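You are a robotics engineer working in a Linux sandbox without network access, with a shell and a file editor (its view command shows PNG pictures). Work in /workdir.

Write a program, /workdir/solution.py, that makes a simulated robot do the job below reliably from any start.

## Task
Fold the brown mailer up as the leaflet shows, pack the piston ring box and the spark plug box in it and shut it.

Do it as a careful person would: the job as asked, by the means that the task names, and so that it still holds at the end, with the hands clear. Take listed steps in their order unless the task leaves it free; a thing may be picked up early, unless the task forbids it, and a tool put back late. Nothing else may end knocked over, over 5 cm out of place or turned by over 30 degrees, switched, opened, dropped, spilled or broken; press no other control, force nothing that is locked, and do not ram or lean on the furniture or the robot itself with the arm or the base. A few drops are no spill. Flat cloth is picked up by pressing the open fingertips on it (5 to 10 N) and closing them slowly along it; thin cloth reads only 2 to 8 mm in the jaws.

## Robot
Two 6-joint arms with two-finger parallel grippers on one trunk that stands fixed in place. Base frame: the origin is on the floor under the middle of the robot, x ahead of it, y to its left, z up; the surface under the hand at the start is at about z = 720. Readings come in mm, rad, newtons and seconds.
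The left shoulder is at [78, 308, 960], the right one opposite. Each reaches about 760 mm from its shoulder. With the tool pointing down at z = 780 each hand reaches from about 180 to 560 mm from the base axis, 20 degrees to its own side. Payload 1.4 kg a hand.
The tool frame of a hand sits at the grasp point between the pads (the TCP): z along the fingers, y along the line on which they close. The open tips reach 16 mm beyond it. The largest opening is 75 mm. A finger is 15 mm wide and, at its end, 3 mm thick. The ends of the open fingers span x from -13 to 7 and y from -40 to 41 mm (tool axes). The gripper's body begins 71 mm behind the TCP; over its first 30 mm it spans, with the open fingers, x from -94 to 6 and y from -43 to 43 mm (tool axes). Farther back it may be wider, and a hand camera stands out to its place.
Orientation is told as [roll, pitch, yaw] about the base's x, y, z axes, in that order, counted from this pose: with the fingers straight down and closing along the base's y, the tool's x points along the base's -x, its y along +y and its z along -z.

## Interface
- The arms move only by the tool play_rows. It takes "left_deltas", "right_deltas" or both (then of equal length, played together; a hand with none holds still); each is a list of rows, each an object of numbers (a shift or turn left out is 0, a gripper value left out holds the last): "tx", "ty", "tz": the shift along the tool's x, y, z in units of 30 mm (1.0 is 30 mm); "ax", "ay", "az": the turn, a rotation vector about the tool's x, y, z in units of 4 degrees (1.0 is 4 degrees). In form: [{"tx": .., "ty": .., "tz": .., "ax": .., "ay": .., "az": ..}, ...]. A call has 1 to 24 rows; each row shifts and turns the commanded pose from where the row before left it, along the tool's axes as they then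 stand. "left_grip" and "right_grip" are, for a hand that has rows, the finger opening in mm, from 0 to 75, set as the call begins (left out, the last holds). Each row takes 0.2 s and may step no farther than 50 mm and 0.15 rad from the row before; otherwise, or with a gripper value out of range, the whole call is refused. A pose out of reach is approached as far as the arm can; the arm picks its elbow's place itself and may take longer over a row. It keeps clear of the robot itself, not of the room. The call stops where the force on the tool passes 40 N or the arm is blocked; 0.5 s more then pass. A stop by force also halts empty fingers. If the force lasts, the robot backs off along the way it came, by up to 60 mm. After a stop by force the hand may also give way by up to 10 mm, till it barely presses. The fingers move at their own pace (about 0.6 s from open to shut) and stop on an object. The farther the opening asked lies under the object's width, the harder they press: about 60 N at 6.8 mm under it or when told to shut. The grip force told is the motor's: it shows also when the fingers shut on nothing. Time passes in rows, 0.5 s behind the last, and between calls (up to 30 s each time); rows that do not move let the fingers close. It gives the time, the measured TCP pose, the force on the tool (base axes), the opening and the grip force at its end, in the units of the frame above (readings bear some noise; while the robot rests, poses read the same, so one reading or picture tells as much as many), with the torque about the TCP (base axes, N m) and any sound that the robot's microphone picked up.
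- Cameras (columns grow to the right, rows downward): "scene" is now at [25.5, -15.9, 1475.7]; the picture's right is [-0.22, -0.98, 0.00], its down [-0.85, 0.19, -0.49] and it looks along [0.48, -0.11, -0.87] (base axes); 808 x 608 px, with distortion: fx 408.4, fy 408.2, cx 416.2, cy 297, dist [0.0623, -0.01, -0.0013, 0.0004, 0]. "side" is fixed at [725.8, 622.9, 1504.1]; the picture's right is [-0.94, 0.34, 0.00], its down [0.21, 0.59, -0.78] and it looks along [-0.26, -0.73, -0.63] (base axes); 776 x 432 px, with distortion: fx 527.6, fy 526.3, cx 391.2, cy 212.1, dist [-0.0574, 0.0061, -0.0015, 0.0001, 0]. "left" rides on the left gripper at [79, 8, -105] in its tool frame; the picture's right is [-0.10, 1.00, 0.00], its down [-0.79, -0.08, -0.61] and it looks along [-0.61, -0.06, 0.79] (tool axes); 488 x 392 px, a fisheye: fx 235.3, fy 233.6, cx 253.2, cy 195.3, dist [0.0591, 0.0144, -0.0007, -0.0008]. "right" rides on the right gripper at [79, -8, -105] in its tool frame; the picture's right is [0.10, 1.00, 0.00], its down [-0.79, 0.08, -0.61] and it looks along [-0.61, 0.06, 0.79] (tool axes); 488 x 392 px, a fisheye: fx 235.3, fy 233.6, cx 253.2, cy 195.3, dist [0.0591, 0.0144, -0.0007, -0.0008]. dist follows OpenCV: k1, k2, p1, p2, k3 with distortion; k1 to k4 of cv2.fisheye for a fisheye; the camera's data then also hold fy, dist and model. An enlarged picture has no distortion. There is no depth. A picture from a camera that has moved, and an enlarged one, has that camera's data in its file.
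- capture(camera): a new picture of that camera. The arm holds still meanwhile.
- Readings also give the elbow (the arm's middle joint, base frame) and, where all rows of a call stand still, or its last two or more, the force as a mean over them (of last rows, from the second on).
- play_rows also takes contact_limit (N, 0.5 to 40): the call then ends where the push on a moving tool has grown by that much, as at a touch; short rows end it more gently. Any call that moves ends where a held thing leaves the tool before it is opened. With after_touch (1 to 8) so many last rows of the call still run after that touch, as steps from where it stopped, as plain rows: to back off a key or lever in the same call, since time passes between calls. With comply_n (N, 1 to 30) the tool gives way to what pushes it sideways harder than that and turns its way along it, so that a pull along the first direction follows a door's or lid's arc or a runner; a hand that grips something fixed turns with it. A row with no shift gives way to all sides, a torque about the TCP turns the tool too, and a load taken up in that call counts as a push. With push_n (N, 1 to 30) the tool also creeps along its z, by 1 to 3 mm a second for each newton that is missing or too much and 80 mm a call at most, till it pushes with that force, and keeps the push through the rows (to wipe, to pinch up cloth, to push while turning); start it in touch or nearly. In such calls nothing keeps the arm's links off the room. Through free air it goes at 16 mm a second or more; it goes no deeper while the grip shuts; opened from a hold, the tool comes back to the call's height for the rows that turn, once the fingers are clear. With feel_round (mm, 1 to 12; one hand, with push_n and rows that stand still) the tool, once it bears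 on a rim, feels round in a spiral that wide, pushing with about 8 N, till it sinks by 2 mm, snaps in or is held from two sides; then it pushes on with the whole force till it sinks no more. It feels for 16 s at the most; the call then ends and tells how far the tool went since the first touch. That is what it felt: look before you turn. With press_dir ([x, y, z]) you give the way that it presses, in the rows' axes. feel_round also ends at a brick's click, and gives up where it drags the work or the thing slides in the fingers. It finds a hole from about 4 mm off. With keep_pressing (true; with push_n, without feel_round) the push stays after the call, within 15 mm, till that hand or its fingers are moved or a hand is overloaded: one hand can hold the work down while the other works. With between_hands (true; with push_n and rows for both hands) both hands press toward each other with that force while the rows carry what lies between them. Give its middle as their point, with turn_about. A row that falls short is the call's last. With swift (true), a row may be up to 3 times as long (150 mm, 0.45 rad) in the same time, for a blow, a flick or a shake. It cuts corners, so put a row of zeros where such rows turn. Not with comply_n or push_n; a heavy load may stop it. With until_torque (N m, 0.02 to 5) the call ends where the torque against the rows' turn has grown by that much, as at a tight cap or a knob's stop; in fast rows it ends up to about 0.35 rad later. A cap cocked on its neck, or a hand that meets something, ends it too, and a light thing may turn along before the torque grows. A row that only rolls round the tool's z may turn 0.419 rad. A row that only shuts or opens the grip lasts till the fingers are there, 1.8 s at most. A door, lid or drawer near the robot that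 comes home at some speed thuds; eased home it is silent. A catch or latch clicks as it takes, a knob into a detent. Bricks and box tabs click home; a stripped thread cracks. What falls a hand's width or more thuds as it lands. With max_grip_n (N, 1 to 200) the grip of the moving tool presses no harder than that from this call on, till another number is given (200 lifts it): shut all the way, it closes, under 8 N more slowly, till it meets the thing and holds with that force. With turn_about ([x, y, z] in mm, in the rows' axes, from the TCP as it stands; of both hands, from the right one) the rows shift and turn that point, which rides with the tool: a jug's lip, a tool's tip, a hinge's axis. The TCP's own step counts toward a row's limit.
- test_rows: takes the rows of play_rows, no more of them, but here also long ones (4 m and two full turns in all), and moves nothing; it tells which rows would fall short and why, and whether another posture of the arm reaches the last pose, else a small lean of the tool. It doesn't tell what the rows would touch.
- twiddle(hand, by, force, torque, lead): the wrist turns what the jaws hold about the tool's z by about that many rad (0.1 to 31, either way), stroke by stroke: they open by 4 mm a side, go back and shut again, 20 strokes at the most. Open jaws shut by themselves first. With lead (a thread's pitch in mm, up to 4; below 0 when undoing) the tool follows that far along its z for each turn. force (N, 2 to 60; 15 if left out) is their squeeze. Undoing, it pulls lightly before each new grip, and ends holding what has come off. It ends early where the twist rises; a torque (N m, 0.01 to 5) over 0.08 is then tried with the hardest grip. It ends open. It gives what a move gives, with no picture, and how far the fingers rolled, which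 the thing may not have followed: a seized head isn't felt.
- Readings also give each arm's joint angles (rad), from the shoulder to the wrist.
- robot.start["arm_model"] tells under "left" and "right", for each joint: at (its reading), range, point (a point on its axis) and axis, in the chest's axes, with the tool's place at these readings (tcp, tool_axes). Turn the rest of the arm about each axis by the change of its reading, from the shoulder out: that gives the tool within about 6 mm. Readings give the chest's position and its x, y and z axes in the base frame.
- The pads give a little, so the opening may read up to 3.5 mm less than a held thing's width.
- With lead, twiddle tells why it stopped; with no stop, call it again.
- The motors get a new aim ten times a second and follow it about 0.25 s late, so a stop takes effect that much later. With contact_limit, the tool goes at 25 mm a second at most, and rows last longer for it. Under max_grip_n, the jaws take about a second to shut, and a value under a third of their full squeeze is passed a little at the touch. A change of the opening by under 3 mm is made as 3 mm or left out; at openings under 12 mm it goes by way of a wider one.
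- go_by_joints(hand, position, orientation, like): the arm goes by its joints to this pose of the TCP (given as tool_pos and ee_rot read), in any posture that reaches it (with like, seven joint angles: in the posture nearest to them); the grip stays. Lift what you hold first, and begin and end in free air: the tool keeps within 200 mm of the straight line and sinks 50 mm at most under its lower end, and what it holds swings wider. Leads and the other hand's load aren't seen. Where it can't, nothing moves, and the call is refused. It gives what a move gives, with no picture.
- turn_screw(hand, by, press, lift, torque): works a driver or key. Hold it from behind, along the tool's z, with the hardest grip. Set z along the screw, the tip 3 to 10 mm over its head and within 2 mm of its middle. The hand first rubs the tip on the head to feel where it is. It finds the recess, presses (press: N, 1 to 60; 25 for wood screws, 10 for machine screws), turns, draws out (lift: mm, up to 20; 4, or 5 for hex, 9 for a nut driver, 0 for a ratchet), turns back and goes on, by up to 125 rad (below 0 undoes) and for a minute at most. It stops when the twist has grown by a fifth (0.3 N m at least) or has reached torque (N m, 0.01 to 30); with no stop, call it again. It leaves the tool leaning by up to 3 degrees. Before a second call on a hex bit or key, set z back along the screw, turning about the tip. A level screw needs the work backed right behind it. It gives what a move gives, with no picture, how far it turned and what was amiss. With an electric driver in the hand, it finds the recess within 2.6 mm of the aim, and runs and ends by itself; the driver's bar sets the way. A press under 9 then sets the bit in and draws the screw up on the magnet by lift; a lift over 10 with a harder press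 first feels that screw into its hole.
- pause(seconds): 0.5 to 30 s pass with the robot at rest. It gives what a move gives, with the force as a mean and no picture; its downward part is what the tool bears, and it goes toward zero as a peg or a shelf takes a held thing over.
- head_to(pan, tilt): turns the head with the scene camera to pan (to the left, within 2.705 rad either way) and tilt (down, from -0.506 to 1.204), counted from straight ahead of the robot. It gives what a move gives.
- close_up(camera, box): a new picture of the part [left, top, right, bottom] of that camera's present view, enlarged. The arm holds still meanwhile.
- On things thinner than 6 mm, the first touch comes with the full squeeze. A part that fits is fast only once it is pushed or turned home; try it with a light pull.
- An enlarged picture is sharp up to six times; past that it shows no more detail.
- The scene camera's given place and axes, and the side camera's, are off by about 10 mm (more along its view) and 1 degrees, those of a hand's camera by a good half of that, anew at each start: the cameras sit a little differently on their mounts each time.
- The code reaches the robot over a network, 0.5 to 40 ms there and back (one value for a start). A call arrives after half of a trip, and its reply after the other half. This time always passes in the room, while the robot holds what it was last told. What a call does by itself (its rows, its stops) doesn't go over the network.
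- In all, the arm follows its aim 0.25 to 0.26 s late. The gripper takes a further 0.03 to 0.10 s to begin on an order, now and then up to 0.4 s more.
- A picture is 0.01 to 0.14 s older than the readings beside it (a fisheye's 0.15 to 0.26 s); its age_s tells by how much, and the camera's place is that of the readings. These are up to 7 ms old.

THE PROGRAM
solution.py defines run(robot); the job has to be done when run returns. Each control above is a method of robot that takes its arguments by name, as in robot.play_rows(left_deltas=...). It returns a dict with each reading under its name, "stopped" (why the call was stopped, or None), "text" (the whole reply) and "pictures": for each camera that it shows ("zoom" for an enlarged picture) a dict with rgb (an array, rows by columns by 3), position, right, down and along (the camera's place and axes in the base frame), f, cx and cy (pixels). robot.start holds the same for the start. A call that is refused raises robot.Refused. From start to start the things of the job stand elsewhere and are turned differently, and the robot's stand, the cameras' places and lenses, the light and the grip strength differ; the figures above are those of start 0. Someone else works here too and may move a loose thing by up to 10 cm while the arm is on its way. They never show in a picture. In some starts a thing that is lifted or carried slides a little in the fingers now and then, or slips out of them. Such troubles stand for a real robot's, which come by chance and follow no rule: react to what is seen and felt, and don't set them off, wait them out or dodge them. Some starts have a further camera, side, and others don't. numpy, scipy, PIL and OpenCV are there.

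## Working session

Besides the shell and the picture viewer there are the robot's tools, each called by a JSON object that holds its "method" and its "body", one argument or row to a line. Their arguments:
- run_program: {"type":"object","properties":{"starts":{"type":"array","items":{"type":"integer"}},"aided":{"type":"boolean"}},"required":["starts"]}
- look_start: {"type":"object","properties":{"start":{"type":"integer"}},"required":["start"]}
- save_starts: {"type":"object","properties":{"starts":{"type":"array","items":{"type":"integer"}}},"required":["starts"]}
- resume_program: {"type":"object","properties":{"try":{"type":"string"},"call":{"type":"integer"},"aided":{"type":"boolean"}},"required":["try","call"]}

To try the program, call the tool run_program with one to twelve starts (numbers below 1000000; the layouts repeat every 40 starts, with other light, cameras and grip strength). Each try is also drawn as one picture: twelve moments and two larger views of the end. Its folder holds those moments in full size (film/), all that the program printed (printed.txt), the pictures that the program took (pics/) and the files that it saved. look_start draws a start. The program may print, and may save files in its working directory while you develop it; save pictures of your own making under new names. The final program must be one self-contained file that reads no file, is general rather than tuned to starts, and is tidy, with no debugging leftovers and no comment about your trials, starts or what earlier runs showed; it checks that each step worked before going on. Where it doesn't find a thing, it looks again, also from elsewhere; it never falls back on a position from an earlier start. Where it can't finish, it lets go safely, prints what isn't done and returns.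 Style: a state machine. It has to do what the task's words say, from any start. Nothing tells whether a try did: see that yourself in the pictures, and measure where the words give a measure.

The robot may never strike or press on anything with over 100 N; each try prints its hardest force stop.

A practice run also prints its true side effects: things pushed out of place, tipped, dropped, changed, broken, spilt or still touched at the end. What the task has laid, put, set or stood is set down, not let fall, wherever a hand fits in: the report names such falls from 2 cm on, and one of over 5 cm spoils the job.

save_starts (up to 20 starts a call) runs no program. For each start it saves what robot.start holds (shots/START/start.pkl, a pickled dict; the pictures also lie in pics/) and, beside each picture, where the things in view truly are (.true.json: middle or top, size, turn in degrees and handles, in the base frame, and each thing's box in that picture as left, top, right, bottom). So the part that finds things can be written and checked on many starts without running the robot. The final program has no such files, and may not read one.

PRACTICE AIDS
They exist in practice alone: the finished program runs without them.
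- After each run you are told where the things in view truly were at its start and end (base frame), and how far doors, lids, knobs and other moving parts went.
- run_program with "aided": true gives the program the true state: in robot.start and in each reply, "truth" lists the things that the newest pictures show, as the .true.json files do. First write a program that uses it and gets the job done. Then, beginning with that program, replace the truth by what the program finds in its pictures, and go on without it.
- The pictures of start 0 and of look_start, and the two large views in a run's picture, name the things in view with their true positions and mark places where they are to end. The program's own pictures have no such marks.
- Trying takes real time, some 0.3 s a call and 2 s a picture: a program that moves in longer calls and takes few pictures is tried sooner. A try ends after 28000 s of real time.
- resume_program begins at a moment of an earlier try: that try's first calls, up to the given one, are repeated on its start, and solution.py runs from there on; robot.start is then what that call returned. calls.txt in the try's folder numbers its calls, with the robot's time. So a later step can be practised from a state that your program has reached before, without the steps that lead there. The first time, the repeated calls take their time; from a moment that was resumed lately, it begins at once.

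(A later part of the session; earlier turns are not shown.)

{"method": "run_program", "body": {
  "starts": [0,2,3,6,9,12,14,20,29],
  "aided": true
}}

```text
start 0: the program ran to its end; ended at 366 s after 217 calls; force stops 1, the hardest at 40 N; side effects: none; picture: runs/078_start0/film.png
truly, at the start (base frame, mm): brown mailer middle [309.0, -171.0, 721.0], turned -146.0 degrees; piston ring box middle [573.0, -90.0, 728.0], turned -14.0 degrees; brown mailer inside top [311.0, -174.0, 723.0], turned -146.0 degrees; spark plug box middle [645.0, 56.0, 730.0], turned -91.0 degrees; brown mailer back wall middle [354.0, -237.0, 721.0], turned to 0.0 degrees (shut 90.0, open 0.0); brown mailer right back ear middle [266.0, -294.0, 721.0], turned to 0.0 degrees (shut 90.0, open 0.0); brown mailer lid middle [398.0, -302.0, 721.0], turned to -0.0 degrees (shut 90.0, open 0.0); brown mailer right outer wall middle [213.0, -236.0, 721.0], turned to -0.0 degrees (shut 90.0, open 0.0); brown mailer right lid wing middle [318.0, -356.0, 721.0], turned to -0.0 degrees (shut 90.0, open 0.0); brown mailer right wall top middle [186.0, -254.0, 721.0], turned to -0.0 degrees (shut 90.0, open 0.0); brown mailer left back ear middle [439.0, -177.0, 721.0], turned to 0.0 degrees (shut 90.0, open 0.0); brown mailer front wall middle [264.0, -105.0, 721.0], turned to -0.0 degrees (shut 90.0, open 0.0); brown mailer right front ear middle [178.0, -164.0, 721.0], turned to -0.0 degrees (shut 90.0, open 0.0); brown mailer left outer wall middle [404.0, -106.0, 721.0], turned to -0.0 degrees (shut 90.0, open 0.0); brown mailer right inner wall middle [159.0, -272.0, 721.0], turned to -0.0 degrees (shut 90.0, open 0.0); brown mailer left lid wing middle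 [477.0, -248.0, 721.0], turned to 0.0 degrees (shut 90.0, open 0.0)
truly, at the end (base frame, mm): brown mailer middle [374.0, -42.0, 722.0], turned -87.0 degrees; piston ring box middle [637.0, 188.0, 728.0], turned -11.0 degrees; brown mailer inside top [378.0, -42.0, 723.0], turned -87.0 degrees; spark plug box middle [636.0, 282.0, 730.0], turned -1.0 degrees; lapping stick middle [421.0, -441.0, 729.0], turned -127.0 degrees; wire brush middle [332.0, -544.0, 740.0], turned -60.0 degrees; spark plug middle [177.0, -569.0, 728.0], turned -85.0 degrees; brown mailer right inner wall middle [384.0, -222.0, 722.0], turned to 0.0 degrees (shut 90.0, open 0.0); brown mailer right wall top middle [382.0, -190.0, 722.0], turned to -0.0 degrees (shut 90.0, open 0.0); piston middle [488.0, -601.0, 743.0], turned -105.0 degrees; brown mailer right front ear middle [301.0, -151.0, 722.0], turned to 0.1 degrees (shut 90.0, open 0.0); brown mailer right outer wall middle [380.0, -157.0, 722.0], turned to 0.0 degrees (shut 90.0, open 0.0); brown mailer left inner wall middle [363.0, 138.0, 722.0], turned to 0.1 degrees (shut 90.0, open 0.0); head nut middle [264.0, -723.0, 729.0], turned -135.0 degrees; brown mailer right back ear middle [457.0, -142.0, 728.0], turned to 0.1 degrees (shut 90.0, open 0.0); steel rinsing cup middle [431.0, -728.0, 758.0], turned -135.0 degrees
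truly, parts that move: brown mailer back wall turns from 90 (shut) to 0 (open) degrees: 0 at the start, 0 to 82.4 on the way, 12.9 at the end; brown mailer right back ear turns from 90 (shut) to 0 (open) degrees: 0 at the start, 0 to 0.1 on the way, 0.1 at the end; brown mailer lid turns from 90 (shut) to 0 (open) degrees: -0 at the start, -1.1 to 0.1 on the way, -0.4 at the end; brown mailer right outer wall turns from 90 (shut) to 0 (open) degrees: -0 at the start, -0 to 0.1 on the way, 0 at the end; brown mailer right lid wing turns from 90 (shut) to 0 (open) degrees: -0 at the start, -0 to -0 on the way, 0 at the end; brown mailer right wall top turns from 90 (shut) to 0 (open) degrees: -0 at the start, -0 to -0 on the way, -0 at the end; brown mailer left back ear turns from 90 (shut) to 0 (open) degrees: 0 at the start, 0 to 63.6 on the way, 21.5 at the end; brown mailer front wall turns from 90 (shut) to 0 (open) degrees: -0 at the start, -0 to 0.1 on the way, 0.1 at the end
[84] Setback in drag: stopped in row 19 (right hand): the force on the tool passed its limit at 40 N (the readings are from after the stop); the commanded pose is now the measured one
[164] Setback in back_wall: stopped in row 5 (left hand): the held thing left the tool; the commanded pose is now the measured one
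[209] Setback in back_wall: the back wall has not come up
Not done: back wall, front wall, left ears, right ears, right side, left side, pack, tuck flap, first wing, second wing, shut
END 217 back_wall 18:01:05 cpu=33

start 2: the program ran to its end; ended at 1127 s after 588 calls; force stops 0; side effects: none; picture: runs/078_start2/film.png
truly, at the start (base frame, mm): brown mailer middle [426.0, -179.0, 721.0], turned -89.0 degrees; piston ring box middle [416.0, 168.0, 728.0], turned -63.0 degrees; brown mailer inside top [430.0, -179.0, 723.0], turned -89.0 degrees; spark plug box middle [618.0, 41.0, 730.0], turned -83.0 degrees; brown mailer front wall middle [347.0, -180.0, 721.0], turned to 0.0 degrees (shut 90.0, open 0.0); brown mailer left front ear middle [346.0, -75.0, 721.0], turned to -0.0 degrees (shut 90.0, open 0.0); brown mailer right front ear middle [349.0, -284.0, 721.0], turned to -0.0 degrees (shut 90.0, open 0.0); brown mailer left outer wall middle [425.0, -63.0, 721.0], turned to -0.0 degrees (shut 90.0, open 0.0); brown mailer left wall top middle [424.0, -30.0, 721.0], turned to -0.0 degrees (shut 90.0, open 0.0); brown mailer right outer wall middle [428.0, -294.0, 721.0], turned to -0.0 degrees (shut 90.0, open 0.0); brown mailer left inner wall middle [424.0, 2.0, 721.0], turned to -0.0 degrees (shut 90.0, open 0.0); brown mailer right wall top middle [428.0, -327.0, 721.0], turned to -0.0 degrees (shut 90.0, open 0.0); brown mailer back wall middle [506.0, -177.0, 721.0], turned to -0.0 degrees (shut 90.0, open 0.0); brown mailer left back ear middle [503.0, -73.0, 721.0], turned to 0.0 degrees (shut 90.0, open 0.0); brown mailer right inner wall middle [429.0, -359.0, 721.0], turned to -0.0 degrees (shut 90.0, open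 0.0); brown mailer right back ear middle [506.0, -282.0, 721.0], turned to 0.0 degrees (shut 90.0, open 0.0)
truly, at the end (base frame, mm): brown mailer middle [412.0, 13.0, 721.0], turned -88.0 degrees; piston ring box middle [408.0, 42.0, 731.0], turned -4.0 degrees; brown mailer inside top [416.0, 14.0, 723.0], turned -88.0 degrees; spark plug box middle [411.0, -14.0, 733.0], turned 1.0 degrees; brown mailer left wall top middle [409.0, 96.0, 781.0], turned to 81.7 degrees (shut 90.0, open 0.0); brown mailer left front ear middle [380.0, 95.0, 750.0], turned to 89.4 degrees (shut 90.0, open 0.0); brown mailer left outer wall middle [409.0, 99.0, 751.0], turned to 89.6 degrees (shut 90.0, open 0.0); brown mailer left inner wall middle [409.0, 92.0, 753.0], turned to 97.5 degrees (shut 90.0, open 0.0); brown mailer left lid wing middle [410.0, 87.0, 757.0], turned to 91.7 degrees (shut 90.0, open 0.0); brown mailer right wall top middle [415.0, -69.0, 781.0], turned to 81.3 degrees (shut 90.0, open 0.0); brown mailer right front ear middle [386.0, -70.0, 750.0], turned to 89.4 degrees (shut 90.0, open 0.0); brown mailer left back ear middle [437.0, 97.0, 749.0], turned to 89.4 degrees (shut 90.0, open 0.0); brown mailer right outer wall middle [415.0, -72.0, 751.0], turned to 89.6 degrees (shut 90.0, open 0.0); brown mailer right inner wall middle [415.0, -65.0, 753.0], turned to 98.0 degrees (shut 90.0, open 0.0); brown mailer right lid wing middle [416.0, -61.0, 757.0], turned to 89.0 degrees (shut 90.0, open 0.0); brown mailer right back ear middle [443.0, -68.0, 749.0], turned to 89.4 degrees (shut 90.0, open 0.0)
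truly, parts that move: brown mailer front wall turns from 90 (shut) to 0 (open) degrees: 0 at the start, 0 to 139.1 on the way, 89.2 at the end; brown mailer left front ear turns from 90 (shut) to 0 (open) degrees: -0 at the start, -6.6 to 148.4 on the way, 89.4 at the end; brown mailer right front ear turns from 90 (shut) to 0 (open) degrees: -0 at the start, -6.1 to 151 on the way, 89.4 at the end; brown mailer left outer wall turns from 90 (shut) to 0 (open) degrees: -0 at the start, -2.4 to 90.4 on the way, 89.6 at the end; brown mailer left wall top turns from 90 (shut) to 0 (open) degrees: -0 at the start, -0.2 to 99.4 on the way, 81.7 at the end; brown mailer right outer wall turns from 90 (shut) to 0 (open) degrees: -0 at the start, -0 to 90.4 on the way, 89.6 at the end; brown mailer left inner wall turns from 90 (shut) to 0 (open) degrees: -0 at the start, -0.1 to 111.9 on the way, 97.5 at the end; brown mailer right wall top turns from 90 (shut) to 0 (open) degrees: -0 at the start, -0.2 to 99 on the way, 81.3 at the end
[120] Setback in back_wall: stopped in row 6 (left hand): the held thing left the tool; the commanded pose is now the measured one
[196] Setback in front_wall: stopped in row 4 (left hand): the held thing left the tool; the commanded pose is now the measured one
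[549] Setback in shut: the lid does not stay shut
[558] Setback in shut: the mailer is not to be seen
The mailer is folded, packed and shut.
END 588 done 18:23:46 cpu=86

start 3: the program ran to its end; ended at 1195 s after 592 calls; force stops 0; side effects: none; picture: runs/078_start3/film.png
truly, at the start (base frame, mm): brown mailer middle [435.0, -150.0, 721.0], turned -140.0 degrees; piston ring box middle [723.0, -55.0, 728.0], turned 37.0 degrees; brown mailer inside top [438.0, -154.0, 723.0], turned -140.0 degrees; spark plug box middle [560.0, 61.0, 730.0], turned -41.0 degrees; brown mailer right wall top middle [321.0, -245.0, 721.0], turned to -0.0 degrees (shut 90.0, open 0.0); brown mailer right outer wall middle [346.0, -224.0, 721.0], turned to -0.0 degrees (shut 90.0, open 0.0); brown mailer right inner wall middle [297.0, -266.0, 721.0], turned to -0.0 degrees (shut 90.0, open 0.0); brown mailer right back ear middle [405.0, -278.0, 721.0], turned to 0.0 degrees (shut 90.0, open 0.0); brown mailer right front ear middle [305.0, -157.0, 721.0], turned to -0.0 degrees (shut 90.0, open 0.0); brown mailer right lid wing middle [463.0, -334.0, 721.0], turned to 0.0 degrees (shut 90.0, open 0.0); brown mailer back wall middle [487.0, -212.0, 721.0], turned to -0.0 degrees (shut 90.0, open 0.0); brown mailer front wall middle [384.0, -89.0, 721.0], turned to 0.0 degrees (shut 90.0, open 0.0); brown mailer lid middle [537.0, -272.0, 721.0], turned to -0.0 degrees (shut 90.0, open 0.0); lapping stick middle [491.0, -440.0, 729.0], turned -127.0 degrees; brown mailer left back ear middle [566.0, -144.0, 721.0], turned to 0.0 degrees (shut 90.0, open 0.0); brown mailer left outer wall middle [524.0, -77.0, 721.0], turned to -0.0 degrees (shut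 90.0, open 0.0)
truly, at the end (base frame, mm): brown mailer middle [430.0, -82.0, 721.0], turned -87.0 degrees; piston ring box middle [420.0, -54.0, 731.0], turned -4.0 degrees; brown mailer inside top [434.0, -82.0, 723.0], turned -87.0 degrees; spark plug box middle [435.0, -109.0, 733.0], turned -1.0 degrees; spark plug middle [248.0, -569.0, 728.0], turned -85.0 degrees; wire brush middle [403.0, -544.0, 740.0], turned -60.0 degrees; lapping stick middle [491.0, -440.0, 729.0], turned -127.0 degrees; brown mailer right wall top middle [434.0, -165.0, 781.0], turned to 80.9 degrees (shut 90.0, open 0.0); brown mailer right front ear middle [405.0, -166.0, 750.0], turned to 89.4 degrees (shut 90.0, open 0.0); brown mailer right outer wall middle [434.0, -168.0, 751.0], turned to 89.6 degrees (shut 90.0, open 0.0); brown mailer right inner wall middle [434.0, -161.0, 753.0], turned to 98.3 degrees (shut 90.0, open 0.0); brown mailer right lid wing middle [435.0, -156.0, 757.0], turned to 91.0 degrees (shut 90.0, open 0.0); brown mailer right back ear middle [462.0, -163.0, 749.0], turned to 89.4 degrees (shut 90.0, open 0.0); piston middle [559.0, -601.0, 743.0], turned -105.0 degrees; head nut middle [334.0, -723.0, 729.0], turned -135.0 degrees; brown mailer front wall middle [379.0, -84.0, 751.0], turned to 89.2 degrees (shut 90.0, open 0.0)
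truly, parts that move: brown mailer right wall top turns from 90 (shut) to 0 (open) degrees: -0 at the start, -0.2 to 99.3 on the way, 80.9 at the end; brown mailer right outer wall turns from 90 (shut) to 0 (open) degrees: -0 at the start, -3.4 to 90.4 on the way, 89.6 at the end; brown mailer right inner wall turns from 90 (shut) to 0 (open) degrees: -0 at the start, -0 to 111.3 on the way, 98.3 at the end; brown mailer right back ear turns from 90 (shut) to 0 (open) degrees: 0 at the start, -36.1 to 148.5 on the way, 89.4 at the end; brown mailer right front ear turns from 90 (shut) to 0 (open) degrees: -0 at the start, -10.3 to 149.8 on the way, 89.4 at the end; brown mailer right lid wing turns from 90 (shut) to 0 (open) degrees: 0 at the start, -0.2 to 152.4 on the way, 91 at the end; brown mailer back wall turns from 90 (shut) to 0 (open) degrees: -0 at the start, -0 to 150.2 on the way, 91.2 at the end; brown mailer front wall turns from 90 (shut) to 0 (open) degrees: 0 at the start, 0 to 141.4 on the way, 89.2 at the end
[60] Setback in park: a row fell short
[161] Setback in back_wall: stopped in row 5 (right hand): the held thing left the tool; the commanded pose is now the measured one
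[438] Setback in pack: the mailer has moved
The mailer is folded, packed and shut.
END 592 done 18:26:01 cpu=78

start 6: the program ran to its end; ended at 1119 s after 593 calls; force stops 0; side effects: none; picture: runs/078_start6/film.png
truly, at the start (base frame, mm): brown mailer middle [344.0, -83.0, 721.0], turned -109.0 degrees; piston ring box middle [524.0, 68.0, 728.0], turned 103.0 degrees; brown mailer inside top [348.0, -84.0, 723.0], turned -109.0 degrees; spark plug box middle [433.0, 175.0, 730.0], turned 139.0 degrees; brown mailer right back ear middle [385.0, -207.0, 721.0], turned to 0.0 degrees (shut 90.0, open 0.0); brown mailer right outer wall middle [307.0, -192.0, 721.0], turned to -0.0 degrees (shut 90.0, open 0.0); brown mailer right wall top middle [296.0, -223.0, 721.0], turned to -0.0 degrees (shut 90.0, open 0.0); brown mailer right inner wall middle [286.0, -253.0, 721.0], turned to -0.0 degrees (shut 90.0, open 0.0); brown mailer right lid wing middle [463.0, -225.0, 721.0], turned to 0.0 degrees (shut 90.0, open 0.0); brown mailer back wall middle [420.0, -109.0, 721.0], turned to -0.0 degrees (shut 90.0, open 0.0); brown mailer right front ear middle [236.0, -156.0, 721.0], turned to -0.0 degrees (shut 90.0, open 0.0); brown mailer lid middle [494.0, -134.0, 721.0], turned to -0.0 degrees (shut 90.0, open 0.0); lapping stick middle [350.0, -370.0, 729.0], turned -127.0 degrees; brown mailer front wall middle [269.0, -57.0, 721.0], turned to 0.0 degrees (shut 90.0, open 0.0); brown mailer tuck flap middle [565.0, -158.0, 721.0], turned to -0.0 degrees (shut 90.0, open 0.0); brown mailer left front ear middle [304.0, 42.0, 721.0], turned to -0.0 degrees (shut 90.0, open 0.0)
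truly, at the end (base frame, mm): brown mailer middle [418.0, -1.0, 721.0], turned -93.0 degrees; piston ring box middle [428.0, 29.0, 731.0], turned 171.0 degrees; brown mailer inside top [422.0, -1.0, 723.0], turned -93.0 degrees; spark plug box middle [417.0, -25.0, 733.0], turned 173.0 degrees; wire brush middle [262.0, -474.0, 740.0], turned -60.0 degrees; lapping stick middle [350.0, -370.0, 729.0], turned -127.0 degrees; piston middle [417.0, -530.0, 743.0], turned -105.0 degrees; spark plug middle [107.0, -498.0, 728.0], turned -85.0 degrees; steel rinsing cup middle [361.0, -658.0, 758.0], turned -135.0 degrees; head nut middle [193.0, -653.0, 729.0], turned -135.0 degrees; copper washer middle [223.0, -682.0, 725.0], turned -135.0 degrees; head nut middle [175.0, -676.0, 729.0], turned -118.0 degrees; copper washer middle [206.0, -706.0, 725.0], turned -135.0 degrees; steel nut dish middle [177.0, -700.0, 732.0], turned -130.0 degrees; brown mailer right wall top middle [414.0, -83.0, 781.0], turned to 81.0 degrees (shut 90.0, open 0.0); leaflet middle [674.0, -406.0, 974.0], turned -135.0 degrees
truly, parts that move: brown mailer right back ear turns from 90 (shut) to 0 (open) degrees: 0 at the start, -23.4 to 152.6 on the way, 89.5 at the end; brown mailer right outer wall turns from 90 (shut) to 0 (open) degrees: -0 at the start, -0 to 90.4 on the way, 89.6 at the end; brown mailer right wall top turns from 90 (shut) to 0 (open) degrees: -0 at the start, -0.2 to 99 on the way, 81 at the end; brown mailer right inner wall turns from 90 (shut) to 0 (open) degrees: -0 at the start, -0 to 111.7 on the way, 98.2 at the end; brown mailer right lid wing turns from 90 (shut) to 0 (open) degrees: 0 at the start, 0 to 144.7 on the way, 89 at the end; brown mailer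 back wall turns from 90 (shut) to 0 (open) degrees: -0 at the start, -0 to 146.3 on the way, 91.2 at the end; brown mailer right front ear turns from 90 (shut) to 0 (open) degrees: -0 at the start, -5.3 to 149 on the way, 89.4 at the end; brown mailer lid turns from 90 (shut) to 0 (open) degrees: -0 at the start, -3.6 to 91.5 on the way, 91.5 at the end
[124] Setback in back_wall: stopped in row 6 (left hand): the held thing left the tool; the commanded pose is now the measured one
[193] Setback in front_wall: stopped in row 7 (left hand): the held thing left the tool; the commanded pose is now the measured one
[541] Setback in shut: stopped in row 5 (right hand): the held thing left the tool; the commanded pose is now the measured one
[559] Setback in shut: stopped in row 5 (right hand): the held thing left the tool; the commanded pose is now the measured one
The mailer is folded, packed and shut.
END 593 done 18:24:47 cpu=65

start 9: the program ran to its end; ended at 383 s after 220 calls; force stops 0; side effects: none; picture: runs/078_start9/film.png
truly, at the start (base frame, mm): brown mailer middle [330.0, -179.0, 721.0], turned -109.0 degrees; piston ring box middle [538.0, 17.0, 728.0], turned 175.0 degrees; brown mailer inside top [334.0, -180.0, 723.0], turned -109.0 degrees; spark plug box middle [621.0, -60.0, 730.0], turned 143.0 degrees; brown mailer right outer wall middle [292.0, -288.0, 721.0], turned to -0.0 degrees (shut 90.0, open 0.0); brown mailer back wall middle [405.0, -205.0, 721.0], turned to -0.0 degrees (shut 90.0, open 0.0); brown mailer right back ear middle [369.0, -303.0, 721.0], turned to 0.0 degrees (shut 90.0, open 0.0); brown mailer right wall top middle [281.0, -319.0, 721.0], turned to -0.0 degrees (shut 90.0, open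 0.0); brown mailer front wall middle [255.0, -152.0, 721.0], turned to 0.0 degrees (shut 90.0, open 0.0); brown mailer right front ear middle [221.0, -251.0, 721.0], turned to -0.0 degrees (shut 90.0, open 0.0); brown mailer right inner wall middle [270.0, -349.0, 721.0], turned to -0.0 degrees (shut 90.0, open 0.0); brown mailer right lid wing middle [448.0, -322.0, 721.0], turned to 0.0 degrees (shut 90.0, open 0.0); brown mailer lid middle [479.0, -231.0, 721.0], turned to -0.0 degrees (shut 90.0, open 0.0); brown mailer left outer wall middle [368.0, -70.0, 721.0], turned to -0.0 degrees (shut 90.0, open 0.0); brown mailer left back ear middle [438.0, -106.0, 721.0], turned to 0.0 degrees (shut 90.0, open 0.0); brown mailer left front ear middle [290.0, -54.0, 721.0], turned to -0.0 degrees (shut 90.0, open 0.0)
truly, at the end (base frame, mm): brown mailer middle [399.0, -27.0, 721.0], turned -89.0 degrees; piston ring box middle [639.0, 285.0, 728.0], turned 177.0 degrees; brown mailer inside top [403.0, -27.0, 723.0], turned -89.0 degrees; spark plug box middle [640.0, 181.0, 730.0], turned 169.0 degrees; lapping stick middle [385.0, -476.0, 729.0], turned -127.0 degrees; wire brush middle [297.0, -580.0, 740.0], turned -60.0 degrees; spark plug middle [142.0, -604.0, 728.0], turned -85.0 degrees; brown mailer right inner wall middle [401.0, -208.0, 722.0], turned to 0.1 degrees (shut 90.0, open 0.0); piston middle [453.0, -636.0, 743.0], turned -105.0 degrees; brown mailer right wall top middle [401.0, -176.0, 722.0], turned to -0.1 degrees (shut 90.0, open 0.0); brown mailer left inner wall middle [396.0, 153.0, 722.0], turned to -0.0 degrees (shut 90.0, open 0.0); brown mailer right front ear middle [322.0, -133.0, 722.0], turned to 1.2 degrees (shut 90.0,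 open 0.0); brown mailer right outer wall middle [400.0, -143.0, 722.0], turned to 0.3 degrees (shut 90.0, open 0.0); brown mailer left wall top middle [397.0, 121.0, 722.0], turned to 0.1 degrees (shut 90.0, open 0.0); brown mailer right back ear middle [471.0, -131.0, 741.0], turned to 0.1 degrees (shut 90.0, open 0.0); head nut middle [228.0, -759.0, 729.0], turned -135.0 degrees
truly, parts that move: brown mailer right outer wall turns from 90 (shut) to 0 (open) degrees: -0 at the start, -0 to 1.4 on the way, 0.3 at the end; brown mailer back wall turns from 90 (shut) to 0 (open) degrees: -0 at the start, -0 to 83.7 on the way, 42.6 at the end; brown mailer right back ear turns from 90 (shut) to 0 (open) degrees: 0 at the start, 0 to 0.1 on the way, 0.1 at the end; brown mailer right wall top turns from 90 (shut) to 0 (open) degrees: -0 at the start, -0.1 to -0 on the way, -0.1 at the end; brown mailer front wall turns from 90 (shut) to 0 (open) degrees: 0 at the start, 0 to 0.6 on the way, 0.6 at the end; brown mailer right front ear turns from 90 (shut) to 0 (open) degrees: -0 at the start, -0 to 1.3 on the way, 1.2 at the end; brown mailer right inner wall turns from 90 (shut) to 0 (open) degrees: -0 at the start, -0 to 0.1 on the way, 0.1 at the end; brown mailer right lid wing turns from 90 (shut) to 0 (open) degrees: 0 at the start, 0 to 0.1 on the way, 0.1 at the end
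[125] Setback in back_wall: stopped in row 6 (left hand): the held thing left the tool; the commanded pose is now the measured one
[170] Setback in back_wall: the back wall has not come up
[212] Setback in back_wall: stopped in row 6 (left hand): the held thing left the tool; the commanded pose is now the measured one
Not done: back wall, front wall, left ears, right ears, right side, left side, pack, tuck flap, first wing, second wing, shut
END 220 back_wall 18:01:49 cpu=32

start 12: the program ran to its end; ended at 264 s after 158 calls; force stops 0; side effects: none; picture: runs/078_start12/film.png
truly, at the start (base frame, mm): brown mailer middle [473.0, -201.0, 721.0], turned -84.0 degrees; piston ring box middle [469.0, 181.0, 728.0], turned 22.0 degrees; brown mailer inside top [477.0, -201.0, 723.0], turned -84.0 degrees; spark plug box middle [624.0, 55.0, 730.0], turned -169.0 degrees; brown mailer right inner wall middle [491.0, -381.0, 721.0], turned to -0.0 degrees (shut 90.0, open 0.0); brown mailer right front ear middle [406.0, -313.0, 721.0], turned to -0.0 degrees (shut 90.0, open 0.0); brown mailer right wall top middle [488.0, -349.0, 721.0], turned to -0.0 degrees (shut 90.0, open 0.0); brown mailer right outer wall middle [485.0, -316.0, 721.0], turned to -0.0 degrees (shut 90.0, open 0.0); brown mailer front wall middle [394.0, -209.0, 721.0], turned to 0.0 degrees (shut 90.0, open 0.0); brown mailer right back ear middle [562.0, -298.0, 721.0], turned to 0.0 degrees (shut 90.0, open 0.0); spark plug middle [677.0, -577.0, 728.0], turned -40.0 degrees
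truly, at the end (base frame, mm): brown mailer middle [408.0, 2.0, 721.0], turned -91.0 degrees; piston ring box middle [398.0, 370.0, 728.0], turned 11.0 degrees; brown mailer inside top [412.0, 2.0, 723.0], turned -91.0 degrees; spark plug box middle [505.0, 384.0, 730.0], turned -170.0 degrees; brown mailer left inner wall middle [409.0, 183.0, 722.0], turned to 0.0 degrees (shut 90.0, open 0.0); brown mailer right inner wall middle [406.0, -178.0, 722.0], turned to 0.0 degrees (shut 90.0, open 0.0); brown mailer left wall top middle [409.0, 151.0, 722.0], turned to -0.0 degrees (shut 90.0, open 0.0); brown mailer right wall top middle [406.0, -146.0, 722.0], turned to -0.0 degrees (shut 90.0, open 0.0); brown mailer left front ear middle [330.0, 107.0, 722.0], turned to 0.0 degrees (shut 90.0, open 0.0); brown mailer left outer wall middle [409.0, 118.0, 722.0], turned to 0.1 degrees (shut 90.0, open 0.0); brown mailer right front ear middle [328.0, -101.0, 722.0], turned to 0.1 degrees (shut 90.0, open 0.0); brown mailer right outer wall middle [407.0, -113.0, 722.0], turned to 0.1 degrees (shut 90.0, open 0.0); brown mailer left back ear middle [476.0, 105.0, 745.0], turned to 17.2 degrees (shut 90.0, open 0.0); brown mailer right back ear middle [478.0, -103.0, 740.0], turned to 0.0 degrees (shut 90.0, open 0.0); brown mailer left lid wing middle [540.0, 97.0, 793.0], turned to 0.0 degrees (shut 90.0, open 0.0); brown mailer right lid wing middle [538.0, -95.0, 793.0], turned to 0.0 degrees (shut 90.0, open 0.0)
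truly, parts that move: brown mailer right inner wall turns from 90 (shut) to 0 (open) degrees: -0 at the start, -0 to 0.1 on the way, 0 at the end; brown mailer right front ear turns from 90 (shut) to 0 (open) degrees: -0 at the start, -0 to 0.1 on the way, 0.1 at the end; brown mailer right wall top turns from 90 (shut) to 0 (open) degrees: -0 at the start, -0.1 to -0 on the way, -0 at the end; brown mailer right outer wall turns from 90 (shut) to 0 (open) degrees: -0 at the start, -0 to 0.1 on the way, 0.1 at the end; brown mailer front wall turns from 90 (shut) to 0 (open) degrees: 0 at the start, 0 to 0 on the way, 0 at the end; brown mailer right back ear turns from 90 (shut) to 0 (open) degrees: 0 at the start, 0 to 0 on the way, 0 at the end; brown mailer left front ear turns from 90 (shut) to 0 (open) degrees: -0 at the start, -0 to -0 on the way, 0 at the end; brown mailer back wall turns from 90 (shut) to 0 (open) degrees: -0 at the start, -0 to 82.8 on the way, 41.7 at the end
[100] Setback in back_wall: stopped in row 2 (left hand): the held thing left the tool; the commanded pose is now the measured one
[112] Setback in recover: the piston ring box is not to be seen
[150] Setback in back_wall: stopped in row 5 (left hand): the held thing left the tool; the commanded pose is now the measured one
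Not done: back wall, front wall, left ears, right ears, right side, left side, pack, tuck flap, first wing, second wing, shut
END 158 back_wall 17:59:06 cpu=23

start 14: the program ran to its end; ended at 1124 s after 600 calls; force stops 0; side effects: none; picture: runs/078_start14/film.png
truly, at the start (base frame, mm): brown mailer middle [332.0, -126.0, 721.0], turned -127.0 degrees; piston ring box middle [520.0, 162.0, 728.0], turned 137.0 degrees; brown mailer inside top [335.0, -128.0, 723.0], turned -127.0 degrees; spark plug box middle [548.0, -34.0, 730.0], turned -180.0 degrees; brown mailer back wall middle [396.0, -174.0, 721.0], turned to -0.0 degrees (shut 90.0, open 0.0); brown mailer right back ear middle [332.0, -256.0, 721.0], turned to 0.0 degrees (shut 90.0, open 0.0); brown mailer right lid wing middle [402.0, -297.0, 721.0], turned to 0.0 degrees (shut 90.0, open 0.0); brown mailer lid middle [459.0, -220.0, 721.0], turned to -0.0 degrees (shut 90.0, open 0.0); brown mailer right outer wall middle [263.0, -218.0, 721.0], turned to -0.0 degrees (shut 90.0, open 0.0); brown mailer tuck flap middle [519.0, -265.0, 721.0], turned to -0.0 degrees (shut 90.0, open 0.0); brown mailer right wall top middle [243.0, -245.0, 721.0], turned to -0.0 degrees (shut 90.0, open 0.0); brown mailer left lid wing middle [516.0, -143.0, 721.0], turned to 0.0 degrees (shut 90.0, open 0.0); brown mailer left back ear middle [457.0, -89.0, 721.0], turned to 0.0 degrees (shut 90.0, open 0.0); brown mailer right inner wall middle [224.0, -270.0, 721.0], turned to -0.0 degrees (shut 90.0, open 0.0); lapping stick middle [314.0, -405.0, 729.0], turned -127.0 degrees; brown mailer right front ear middle [207.0, -162.0, 721.0], turned to -0.0 degrees (shut 90.0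, open 0.0)
truly, at the end (base frame, mm): brown mailer middle [415.0, 15.0, 721.0], turned -89.0 degrees; piston ring box middle [407.0, 40.0, 731.0], turned 176.0 degrees; brown mailer inside top [419.0, 15.0, 723.0], turned -89.0 degrees; spark plug box middle [418.0, -17.0, 733.0], turned 180.0 degrees; lapping stick middle [314.0, -405.0, 729.0], turned -127.0 degrees; wire brush middle [226.0, -509.0, 740.0], turned -60.0 degrees; piston middle [382.0, -566.0, 743.0], turned -105.0 degrees; leaflet middle [622.0, -446.0, 974.0], turned -133.0 degrees; spark plug middle [71.0, -533.0, 728.0], turned -85.0 degrees; steel rinsing cup middle [325.0, -693.0, 758.0], turned -135.0 degrees; head nut middle [158.0, -688.0, 729.0], turned -135.0 degrees; rusty wheel ramp middle [725.0, -355.0, 781.0], turned -133.0 degrees; brown mailer left wall top middle [413.0, 98.0, 781.0], turned to 81.0 degrees (shut 90.0, open 0.0); brown mailer left front ear middle [385.0, 97.0, 750.0], turned to 89.4 degrees (shut 90.0, open 0.0); copper washer middle [187.0, -718.0, 725.0], turned -135.0 degrees; brown mailer left outer wall middle [413.0, 101.0, 751.0], turned to 89.6 degrees (shut 90.0, open 0.0)
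truly, parts that move: brown mailer back wall turns from 90 (shut) to 0 (open) degrees: -0 at the start, -0 to 147.3 on the way, 91.2 at the end; brown mailer right back ear turns from 90 (shut) to 0 (open) degrees: 0 at the start, -26.1 to 146.9 on the way, 89.4 at the end; brown mailer right lid wing turns from 90 (shut) to 0 (open) degrees: 0 at the start, -0.2 to 148.2 on the way, 89 at the end; brown mailer lid turns from 90 (shut) to 0 (open) degrees: -0 at the start, -3.8 to 91.5 on the way, 91.5 at the end; brown mailer right outer wall turns from 90 (shut) to 0 (open) degrees: -0 at the start, -0 to 90.4 on the way, 89.6 at the end; brown mailer tuck flap turns from 90 (shut) to 0 (open) degrees: -0 at the start, -0 to 131.7 on the way, 88.1 at the end; brown mailer right wall top turns from 90 (shut) to 0 (open) degrees: -0 at the start, -0.2 to 99 on the way, 80.9 at the end; brown mailer left lid wing turns from 90 (shut) to 0 (open) degrees: 0 at the start, -1.1 to 154.1 on the way, 92 at the end
[125] Setback in back_wall: stopped in row 5 (left hand): the held thing left the tool; the commanded pose is now the measured one
[200] Setback in front_wall: stopped in row 2 (left hand): the held thing left the tool; the commanded pose is now the measured one
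[227] Setback in front_wall: stopped in row 4 (left hand): the held thing left the tool; the commanded pose is now the measured one
[586] Setback in shut: the lid does not stay shut
The mailer is folded, packed and shut.
END 600 done 18:23:48 cpu=70

start 20: the program ran to its end; ended at 1148 s after 587 calls; force stops 0; side effects: none; picture: runs/078_start20/film.png
truly, at the start (base frame, mm): brown mailer middle [370.0, -141.0, 721.0], turned -104.0 degrees; piston ring box middle [519.0, 36.0, 728.0], turned -54.0 degrees; brown mailer inside top [374.0, -142.0, 723.0], turned -104.0 degrees; spark plug box middle [657.0, -47.0, 730.0], turned 61.0 degrees; brown mailer right outer wall middle [343.0, -253.0, 721.0], turned to -0.0 degrees (shut 90.0, open 0.0); brown mailer right front ear middle [270.0, -224.0, 721.0], turned to -0.0 degrees (shut 90.0, open 0.0); brown mailer right wall top middle [336.0, -285.0, 721.0], turned to -0.0 degrees (shut 90.0, open 0.0); brown mailer front wall middle [293.0, -122.0, 721.0], turned to 0.0 degrees (shut 90.0, open 0.0); brown mailer right back ear middle [422.0, -261.0, 721.0], turned to 0.0 degrees (shut 90.0, open 0.0); brown mailer right inner wall middle [328.0, -316.0, 721.0], turned to -0.0 degrees (shut 90.0, open 0.0); brown mailer back wall middle [448.0, -159.0, 721.0], turned to -0.0 degrees (shut 90.0, open 0.0); brown mailer right lid wing middle [502.0, -271.0, 721.0], turned to 0.0 degrees (shut 90.0, open 0.0); brown mailer left front ear middle [318.0, -21.0, 721.0], turned to -0.0 degrees (shut 90.0, open 0.0); brown mailer left outer wall middle [397.0, -28.0, 721.0], turned to -0.0 degrees (shut 90.0, open 0.0); brown mailer lid middle [524.0, -178.0, 721.0], turned to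 -0.0 degrees (shut 90.0, open 0.0); brown mailer left back ear middle [471.0, -57.0, 721.0], turned to 0.0 degrees (shut 90.0, open 0.0)
truly, at the end (base frame, mm): brown mailer middle [442.0, -83.0, 721.0], turned -94.0 degrees; piston ring box middle [449.0, -52.0, 731.0], turned -10.0 degrees; brown mailer inside top [446.0, -84.0, 723.0], turned -94.0 degrees; spark plug box middle [439.0, -106.0, 733.0], turned -5.0 degrees; lapping stick middle [420.0, -511.0, 729.0], turned -127.0 degrees; wire brush middle [332.0, -615.0, 740.0], turned -60.0 degrees; spark plug middle [177.0, -639.0, 728.0], turned -85.0 degrees; brown mailer right wall top middle [436.0, -166.0, 781.0], turned to 81.0 degrees (shut 90.0, open 0.0); brown mailer right front ear middle [408.0, -164.0, 750.0], turned to 89.4 degrees (shut 90.0, open 0.0); brown mailer right outer wall middle [436.0, -169.0, 751.0], turned to 89.6 degrees (shut 90.0, open 0.0); brown mailer right inner wall middle [437.0, -162.0, 753.0], turned to 98.2 degrees (shut 90.0, open 0.0); brown mailer right lid wing middle [438.0, -158.0, 757.0], turned to 89.0 degrees (shut 90.0, open 0.0); brown mailer right back ear middle [464.0, -168.0, 749.0], turned to 89.4 degrees (shut 90.0, open 0.0); piston middle [488.0, -672.0, 743.0], turned -105.0 degrees; brown mailer front wall middle [391.0, -80.0, 751.0], turned to 89.2 degrees (shut 90.0, open 0.0); brown mailer tuck flap middle [394.0, -80.0, 750.0], turned to 88.1 degrees (shut 90.0, open 0.0)
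truly, parts that move: brown mailer right outer wall turns from 90 (shut) to 0 (open) degrees: -0 at the start, -3.6 to 90.4 on the way, 89.6 at the end; brown mailer right front ear turns from 90 (shut) to 0 (open) degrees: -0 at the start, -11.1 to 147.2 on the way, 89.4 at the end; brown mailer right wall top turns from 90 (shut) to 0 (open) degrees: -0 at the start, -0.3 to 99.4 on the way, 81 at the end; brown mailer front wall turns from 90 (shut) to 0 (open) degrees: 0 at the start, 0 to 141.8 on the way, 89.2 at the end; brown mailer right back ear turns from 90 (shut) to 0 (open) degrees: 0 at the start, -30.7 to 149.8 on the way, 89.4 at the end; brown mailer right inner wall turns from 90 (shut) to 0 (open) degrees: -0 at the start, -0 to 111.8 on the way, 98.2 at the end; brown mailer back wall turns from 90 (shut) to 0 (open) degrees: -0 at the start, -0 to 148.8 on the way, 91.3 at the end; brown mailer right lid wing turns from 90 (shut) to 0 (open) degrees: 0 at the start, -0.5 to 144.3 on the way, 89 at the end
[140] Setback in back_wall: stopped in row 4 (right hand): the held thing left the tool; the commanded pose is now the measured one
[208] Setback in front_wall: stopped in row 7 (left hand): the held thing left the tool; the commanded pose is now the measured one
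The mailer is folded, packed and shut.
END 587 done 18:24:23 cpu=68

start 29: the program ran to its end; ended at 696 s after 348 calls; force stops 0; side effects: none; picture: runs/078_start29/film.png
truly, at the start (base frame, mm): brown mailer middle [363.0, -53.0, 721.0], turned -114.0 degrees; piston ring box middle [558.0, 77.0, 728.0], turned -108.0 degrees; brown mailer inside top [367.0, -55.0, 723.0], turned -114.0 degrees; spark plug box middle [446.0, 228.0, 730.0], turned 24.0 degrees; brown mailer right outer wall middle [316.0, -159.0, 721.0], turned to -0.0 degrees (shut 90.0, open 0.0); brown mailer right front ear middle [249.0, -117.0, 721.0], turned to -0.0 degrees (shut 90.0, open 0.0); brown mailer front wall middle [290.0, -21.0, 721.0], turned to 0.0 degrees (shut 90.0, open 0.0); brown mailer right wall top middle [303.0, -189.0, 721.0], turned to -0.0 degrees (shut 90.0, open 0.0); brown mailer right back ear middle [393.0, -181.0, 721.0], turned to 0.0 degrees (shut 90.0, open 0.0); brown mailer back wall middle [436.0, -86.0, 721.0], turned to -0.0 degrees (shut 90.0, open 0.0); brown mailer left front ear middle [333.0, 74.0, 721.0], turned to -0.0 degrees (shut 90.0, open 0.0); brown mailer right inner wall middle [290.0, -218.0, 721.0], turned to -0.0 degrees (shut 90.0, open 0.0); brown mailer left wall top middle [423.0, 82.0, 721.0], turned to -0.0 degrees (shut 90.0, open 0.0); brown mailer left inner wall middle [436.0, 111.0, 721.0], turned to -0.0 degrees (shut 90.0, open 0.0); brown mailer left outer wall middle [410.0, 52.0, 721.0], turned to -0.0 degrees (shut 90.0, open 0.0); brown mailer left back ear middle [477.0, 10.0, 721.0], turned to 0.0 degrees (shut 90.0, open 0.0)
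truly, at the end (base frame, mm): brown mailer middle [371.0, 35.0, 721.0], turned -96.0 degrees; piston ring box middle [647.0, 289.0, 728.0], turned 178.0 degrees; brown mailer inside top [375.0, 34.0, 723.0], turned -96.0 degrees; spark plug box middle [606.0, 381.0, 730.0], turned 7.0 degrees; brown mailer left front ear middle [345.0, 127.0, 753.0], turned to 70.6 degrees (shut 90.0, open 0.0); brown mailer right inner wall middle [358.0, -94.0, 796.0], turned to 5.8 degrees (shut 90.0, open 0.0); brown mailer right lid wing middle [423.0, -67.0, 829.0], turned to 0.0 degrees (shut 90.0, open 0.0); brown mailer front wall middle [315.0, 40.0, 750.0], turned to 79.9 degrees (shut 90.0, open 0.0); brown mailer right wall top middle [358.0, -95.0, 764.0], turned to 44.0 degrees (shut 90.0, open 0.0); brown mailer right front ear middle [329.0, -44.0, 753.0], turned to 89.1 degrees (shut 90.0, open 0.0); brown mailer left back ear middle [411.0, 113.0, 752.0], turned to 90.4 degrees (shut 90.0, open 0.0); brown mailer right back ear middle [394.0, -51.0, 752.0], turned to 88.9 degrees (shut 90.0, open 0.0); brown mailer left outer wall middle [382.0, 149.0, 722.0], turned to 0.3 degrees (shut 90.0, open 0.0); brown mailer right outer wall middle [360.0, -73.0, 741.0], turned to 41.7 degrees (shut 90.0, open 0.0); brown mailer lid middle [432.0, 28.0, 829.0], turned to 0.2 degrees (shut 90.0, open 0.0); brown mailer left wall top middle [386.0, 182.0, 722.0], turned to 1.1 degrees (shut 90.0, open 0.0)
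truly, parts that move: brown mailer right outer wall turns from 90 (shut) to 0 (open) degrees: -0 at the start, -0 to 90.4 on the way, 41.7 at the end; brown mailer right front ear turns from 90 (shut) to 0 (open) degrees: -0 at the start, -4.5 to 150.5 on the way, 89.1 at the end; brown mailer front wall turns from 90 (shut) to 0 (open) degrees: 0 at the start, 0 to 138.1 on the way, 79.9 at the end; brown mailer right wall top turns from 90 (shut) to 0 (open) degrees: -0 at the start, -0.2 to 98.8 on the way, 44 at the end; brown mailer right back ear turns from 90 (shut) to 0 (open) degrees: 0 at the start, -24.1 to 149.1 on the way, 88.9 at the end; brown mailer back wall turns from 90 (shut) to 0 (open) degrees: -0 at the start, -0 to 146.6 on the way, 85.8 at the end; brown mailer left front ear turns from 90 (shut) to 0 (open) degrees: -0 at the start, -4.5 to 147.1 on the way, 70.6 at the end; brown mailer right inner wall turns from 90 (shut) to 0 (open) degrees: -0 at the start, -0 to 22.6 on the way, 5.8 at the end
[172] Setback in front_wall: stopped in row 6 (left hand): the held thing left the tool; the commanded pose is now the measured one
[297] Setback in right_side: a row fell short
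[301] Setback in recover: a row fell short
[344] Setback in right_side: a row fell short
Not done: right side, left side, pack, tuck flap, first wing, second wing, shut
The hands are not clear: a row fell short
END 348 right_side 18:11:24 cpu=53
```

```bash
cd /workdir; for p in 0:164 2:120 2:196 6:124 9:125 12:100 14:125 14:200 20:140 29:172; do s=${p%:*}; n=${p#*:}; echo "-- $p"; awk -v n=$n '{k=substr($1,2)+0} k>=n-3&&k<=n' runs/078_start$s/log.txt | grep goal | sed 's/| lead.*//; s/ff \[[^]]*\]//' | cut -c1-170; done
```

```text
-- 0:164
[161] l n2 goal [-104.2   79.    15.6]  miss [-0.1  2.4  2.4] rot [ 0.9  0.3 -0.1] F [-0.3 -0.5 -0.3] g 4.0 0.2 
[162] l n16 goal [-104.2   36.3   29.9]  miss [5.4 4.2 7. ] rot [ 3.   0.2 -2.1] F [-0.8  3.7 -2.9] g 4.4 10.7 
[164] l n8 goal [-104.2   60.1   31.7]  miss [ 7.  21.   5.1] rot [-19.2  -9.    3.9] F [ 0.7  0.2 -0.2] g 3.2 3.5 
-- 2:120
[117] l n2 goal [-104.2   79.    15.6]  miss [0.1 3.2 1.3] rot [ 0.7 -0.2  0. ] F [-0.8  1.2 -1.4] g 4.3 0.5 
[118] l n16 goal [-104.2   36.3   29.9]  miss [3.7 1.6 4.1] rot [ 1.9  0.4 -2.3] F [-0.1  3.7 -4.5] g 5.5 16.7 
[120] l n8 goal [-104.2   60.1   31.7]  miss [ 6.  17.1  2.8] rot [-15.4  -7.1   3.4] F [ 0.1  0.1 -0.9] g 3.1 3.0 
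-- 2:196
[193] l n2 goal [-104.2  -79.    15.6]  miss [ 0.8  3.3 -1.4] rot [ 0.4  0.1 -0.2] F [ 0.6  0.5 -1.6] g 3.9 0.4 
[194] l n16 goal [-104.2  -36.3   29.9]  miss [ 1.4  3.3 -1.6] rot [-1.5  0.3  2.3] F [-2.9 -4.2  3.9] g 3.9 53.3 
[196] l n8 goal [-104.2  -60.1   31.7]  miss [  0.8 -14.1  -1. ] rot [24.8 -9.3 -4.7] F [-0.3 -0.1  0.7] g 3.1 3.1 
-- 6:124
[121] l n2 goal [-104.2   79.    15.6]  miss [-0.4  2.1  2. ] rot [-0.2 -0.  -0.1] F [-1.1  2.2  0. ] g 4.1 0.2 
[122] l n16 goal [-104.2   36.3   29.9]  miss [3.5 0.3 2.4] rot [ 1.6  0.8 -2.6] F [-0.9  4.3 -3.1] g 5.8 16.3 
[124] l n8 goal [-104.2   60.1   31.7]  miss [ 7.  17.6  2.9] rot [-15.1  -8.6   4.4] F [ 0.7 -0.3 -0.2] g 2.0 53.3 
-- 9:125
[122] l n2 goal [-104.2   79.    15.6]  miss [1.9 2.8 0.2] rot [ 0.5 -0.2  0.3] F [-1.  -0.8 -1.1] g 4.1 0.1 
[123] l n16 goal [-104.2   36.3   29.9]  miss [-1.9 -6.6 -5.7] rot [ 2.3  3.8 -4.2] F [ 2.3  5.1 -7.6] g 8.1 43.0 
[125] l n8 goal [-104.2   60.1   31.7]  miss [ 4.6 12.5  0.7] rot [-12.6  -5.8   2.2] F [-0.2 -0.2  0.2] g 3.7 3.5 
-- 12:100
[98] l n2 goal [-136.    79.     4.5]  miss [-0.5 -0.   0.1] rot [-0.3 -0.1 -0.1] F [-0.3  1.4 -0.3] g 30.0 0.0 
[99] l n6 goal [-104.2   79.    15.6]  miss [2.3 1.4 1.6] rot [0.2 0.  0. ] F [-0.7  2.3  0.1] g 30.0 0.1 
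[100] l n2 goal [-104.2   79.    15.6]  miss [2.  1.3 1.2] rot [-0.3  0.3  0.2] F [-0.3 -0.  -0.7] g 3.3 2.8 
-- 14:125
[122] l n2 goal [-104.2   79.    15.6]  miss [0.4 1.6 1.5] rot [ 0.3 -0.  -0. ] F [-0.9  1.8 -0.7] g 4.1 0.5 
[123] l n16 goal [-104.2   36.3   29.9]  miss [ 4.4 -1.1  6.1] rot [ 1.1 -0.6 -1.5] F [-1.2  2.1 -2.7] g 3.7 4.4 
[125] l n8 goal [-104.2   60.1   31.7]  miss [ 3.8 14.6  2.5] rot [-17.6  -7.8   3.9] F [ 0.1 -0.2 -1. ] g 3.3 1.7 
-- 14:200
[197] l n1 goal [-136.   -79.     4.5]  miss [ 3.1 -4.2 -1.5] rot [-1.1  0.   0.5] F [-0.   0.1 -2.2] g 30.0 0.1 
[198] l n1 goal [-136.   -79.     4.5]  miss [-0.4 -1.8 -1.1] rot [ 0.4  0.2 -0.3] F [ 0.1  0.3 -0.2] g 30.0 0.1 
[199] l n5 goal [-104.2  -79.    15.6]  miss [1.  1.6 0.4] rot [ 0.5 -0.  -0.2] F [-0.8  1.5 -1.5] g 30.0 0.1 
[200] l n2 goal [-104.2  -79.    15.6]  miss [ 0.8  2.4 -1.5] rot [0.3 0.4 0.2] F [-0.   0.3 -0.3] g 3.3 1.8 
-- 20:140
[137] r n2 goal [104.2  79.   15.6]  miss [-1.2  1.2  2.5] rot [0.1 0.1 0.1] F [ 0.8  2.3 -1. ] g 4.0 0.1 
[138] r n16 goal [104.2  36.3  29.9]  miss [-6.4  2.6  6.7] rot [1.2 0.7 1.6] F [ 0.6  1.1 -1.4] g 3.6 4.2 
[140] r n8 goal [104.2  60.1  31.7]  miss [-5.6 21.1  4.3] rot [-24.4  10.9  -4.4] F [-0.   0.8 -0.3] g 3.4 3.1 
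-- 29:172
[169] l n2 goal [-104.2  -79.    15.6]  miss [-0.4  1.   0.3] rot [0.2 0.1 0. ] F [-0.7  1.5 -1.1] g 4.1 0.2 
[170] l n16 goal [-104.2  -36.3   29.9]  miss [-1.6  4.5 -2.8] rot [-1.6  0.3  2.9] F [ 2.1 -2.9  3.8] g 5.1 14.2 
[172] l n8 goal [-104.2  -60.1   31.7]  miss [-1.9 -6.9 -1.3] rot [13.5 -4.2 -2.9] F [0.3 0.1 0.6] g 3.0 2.4 
```

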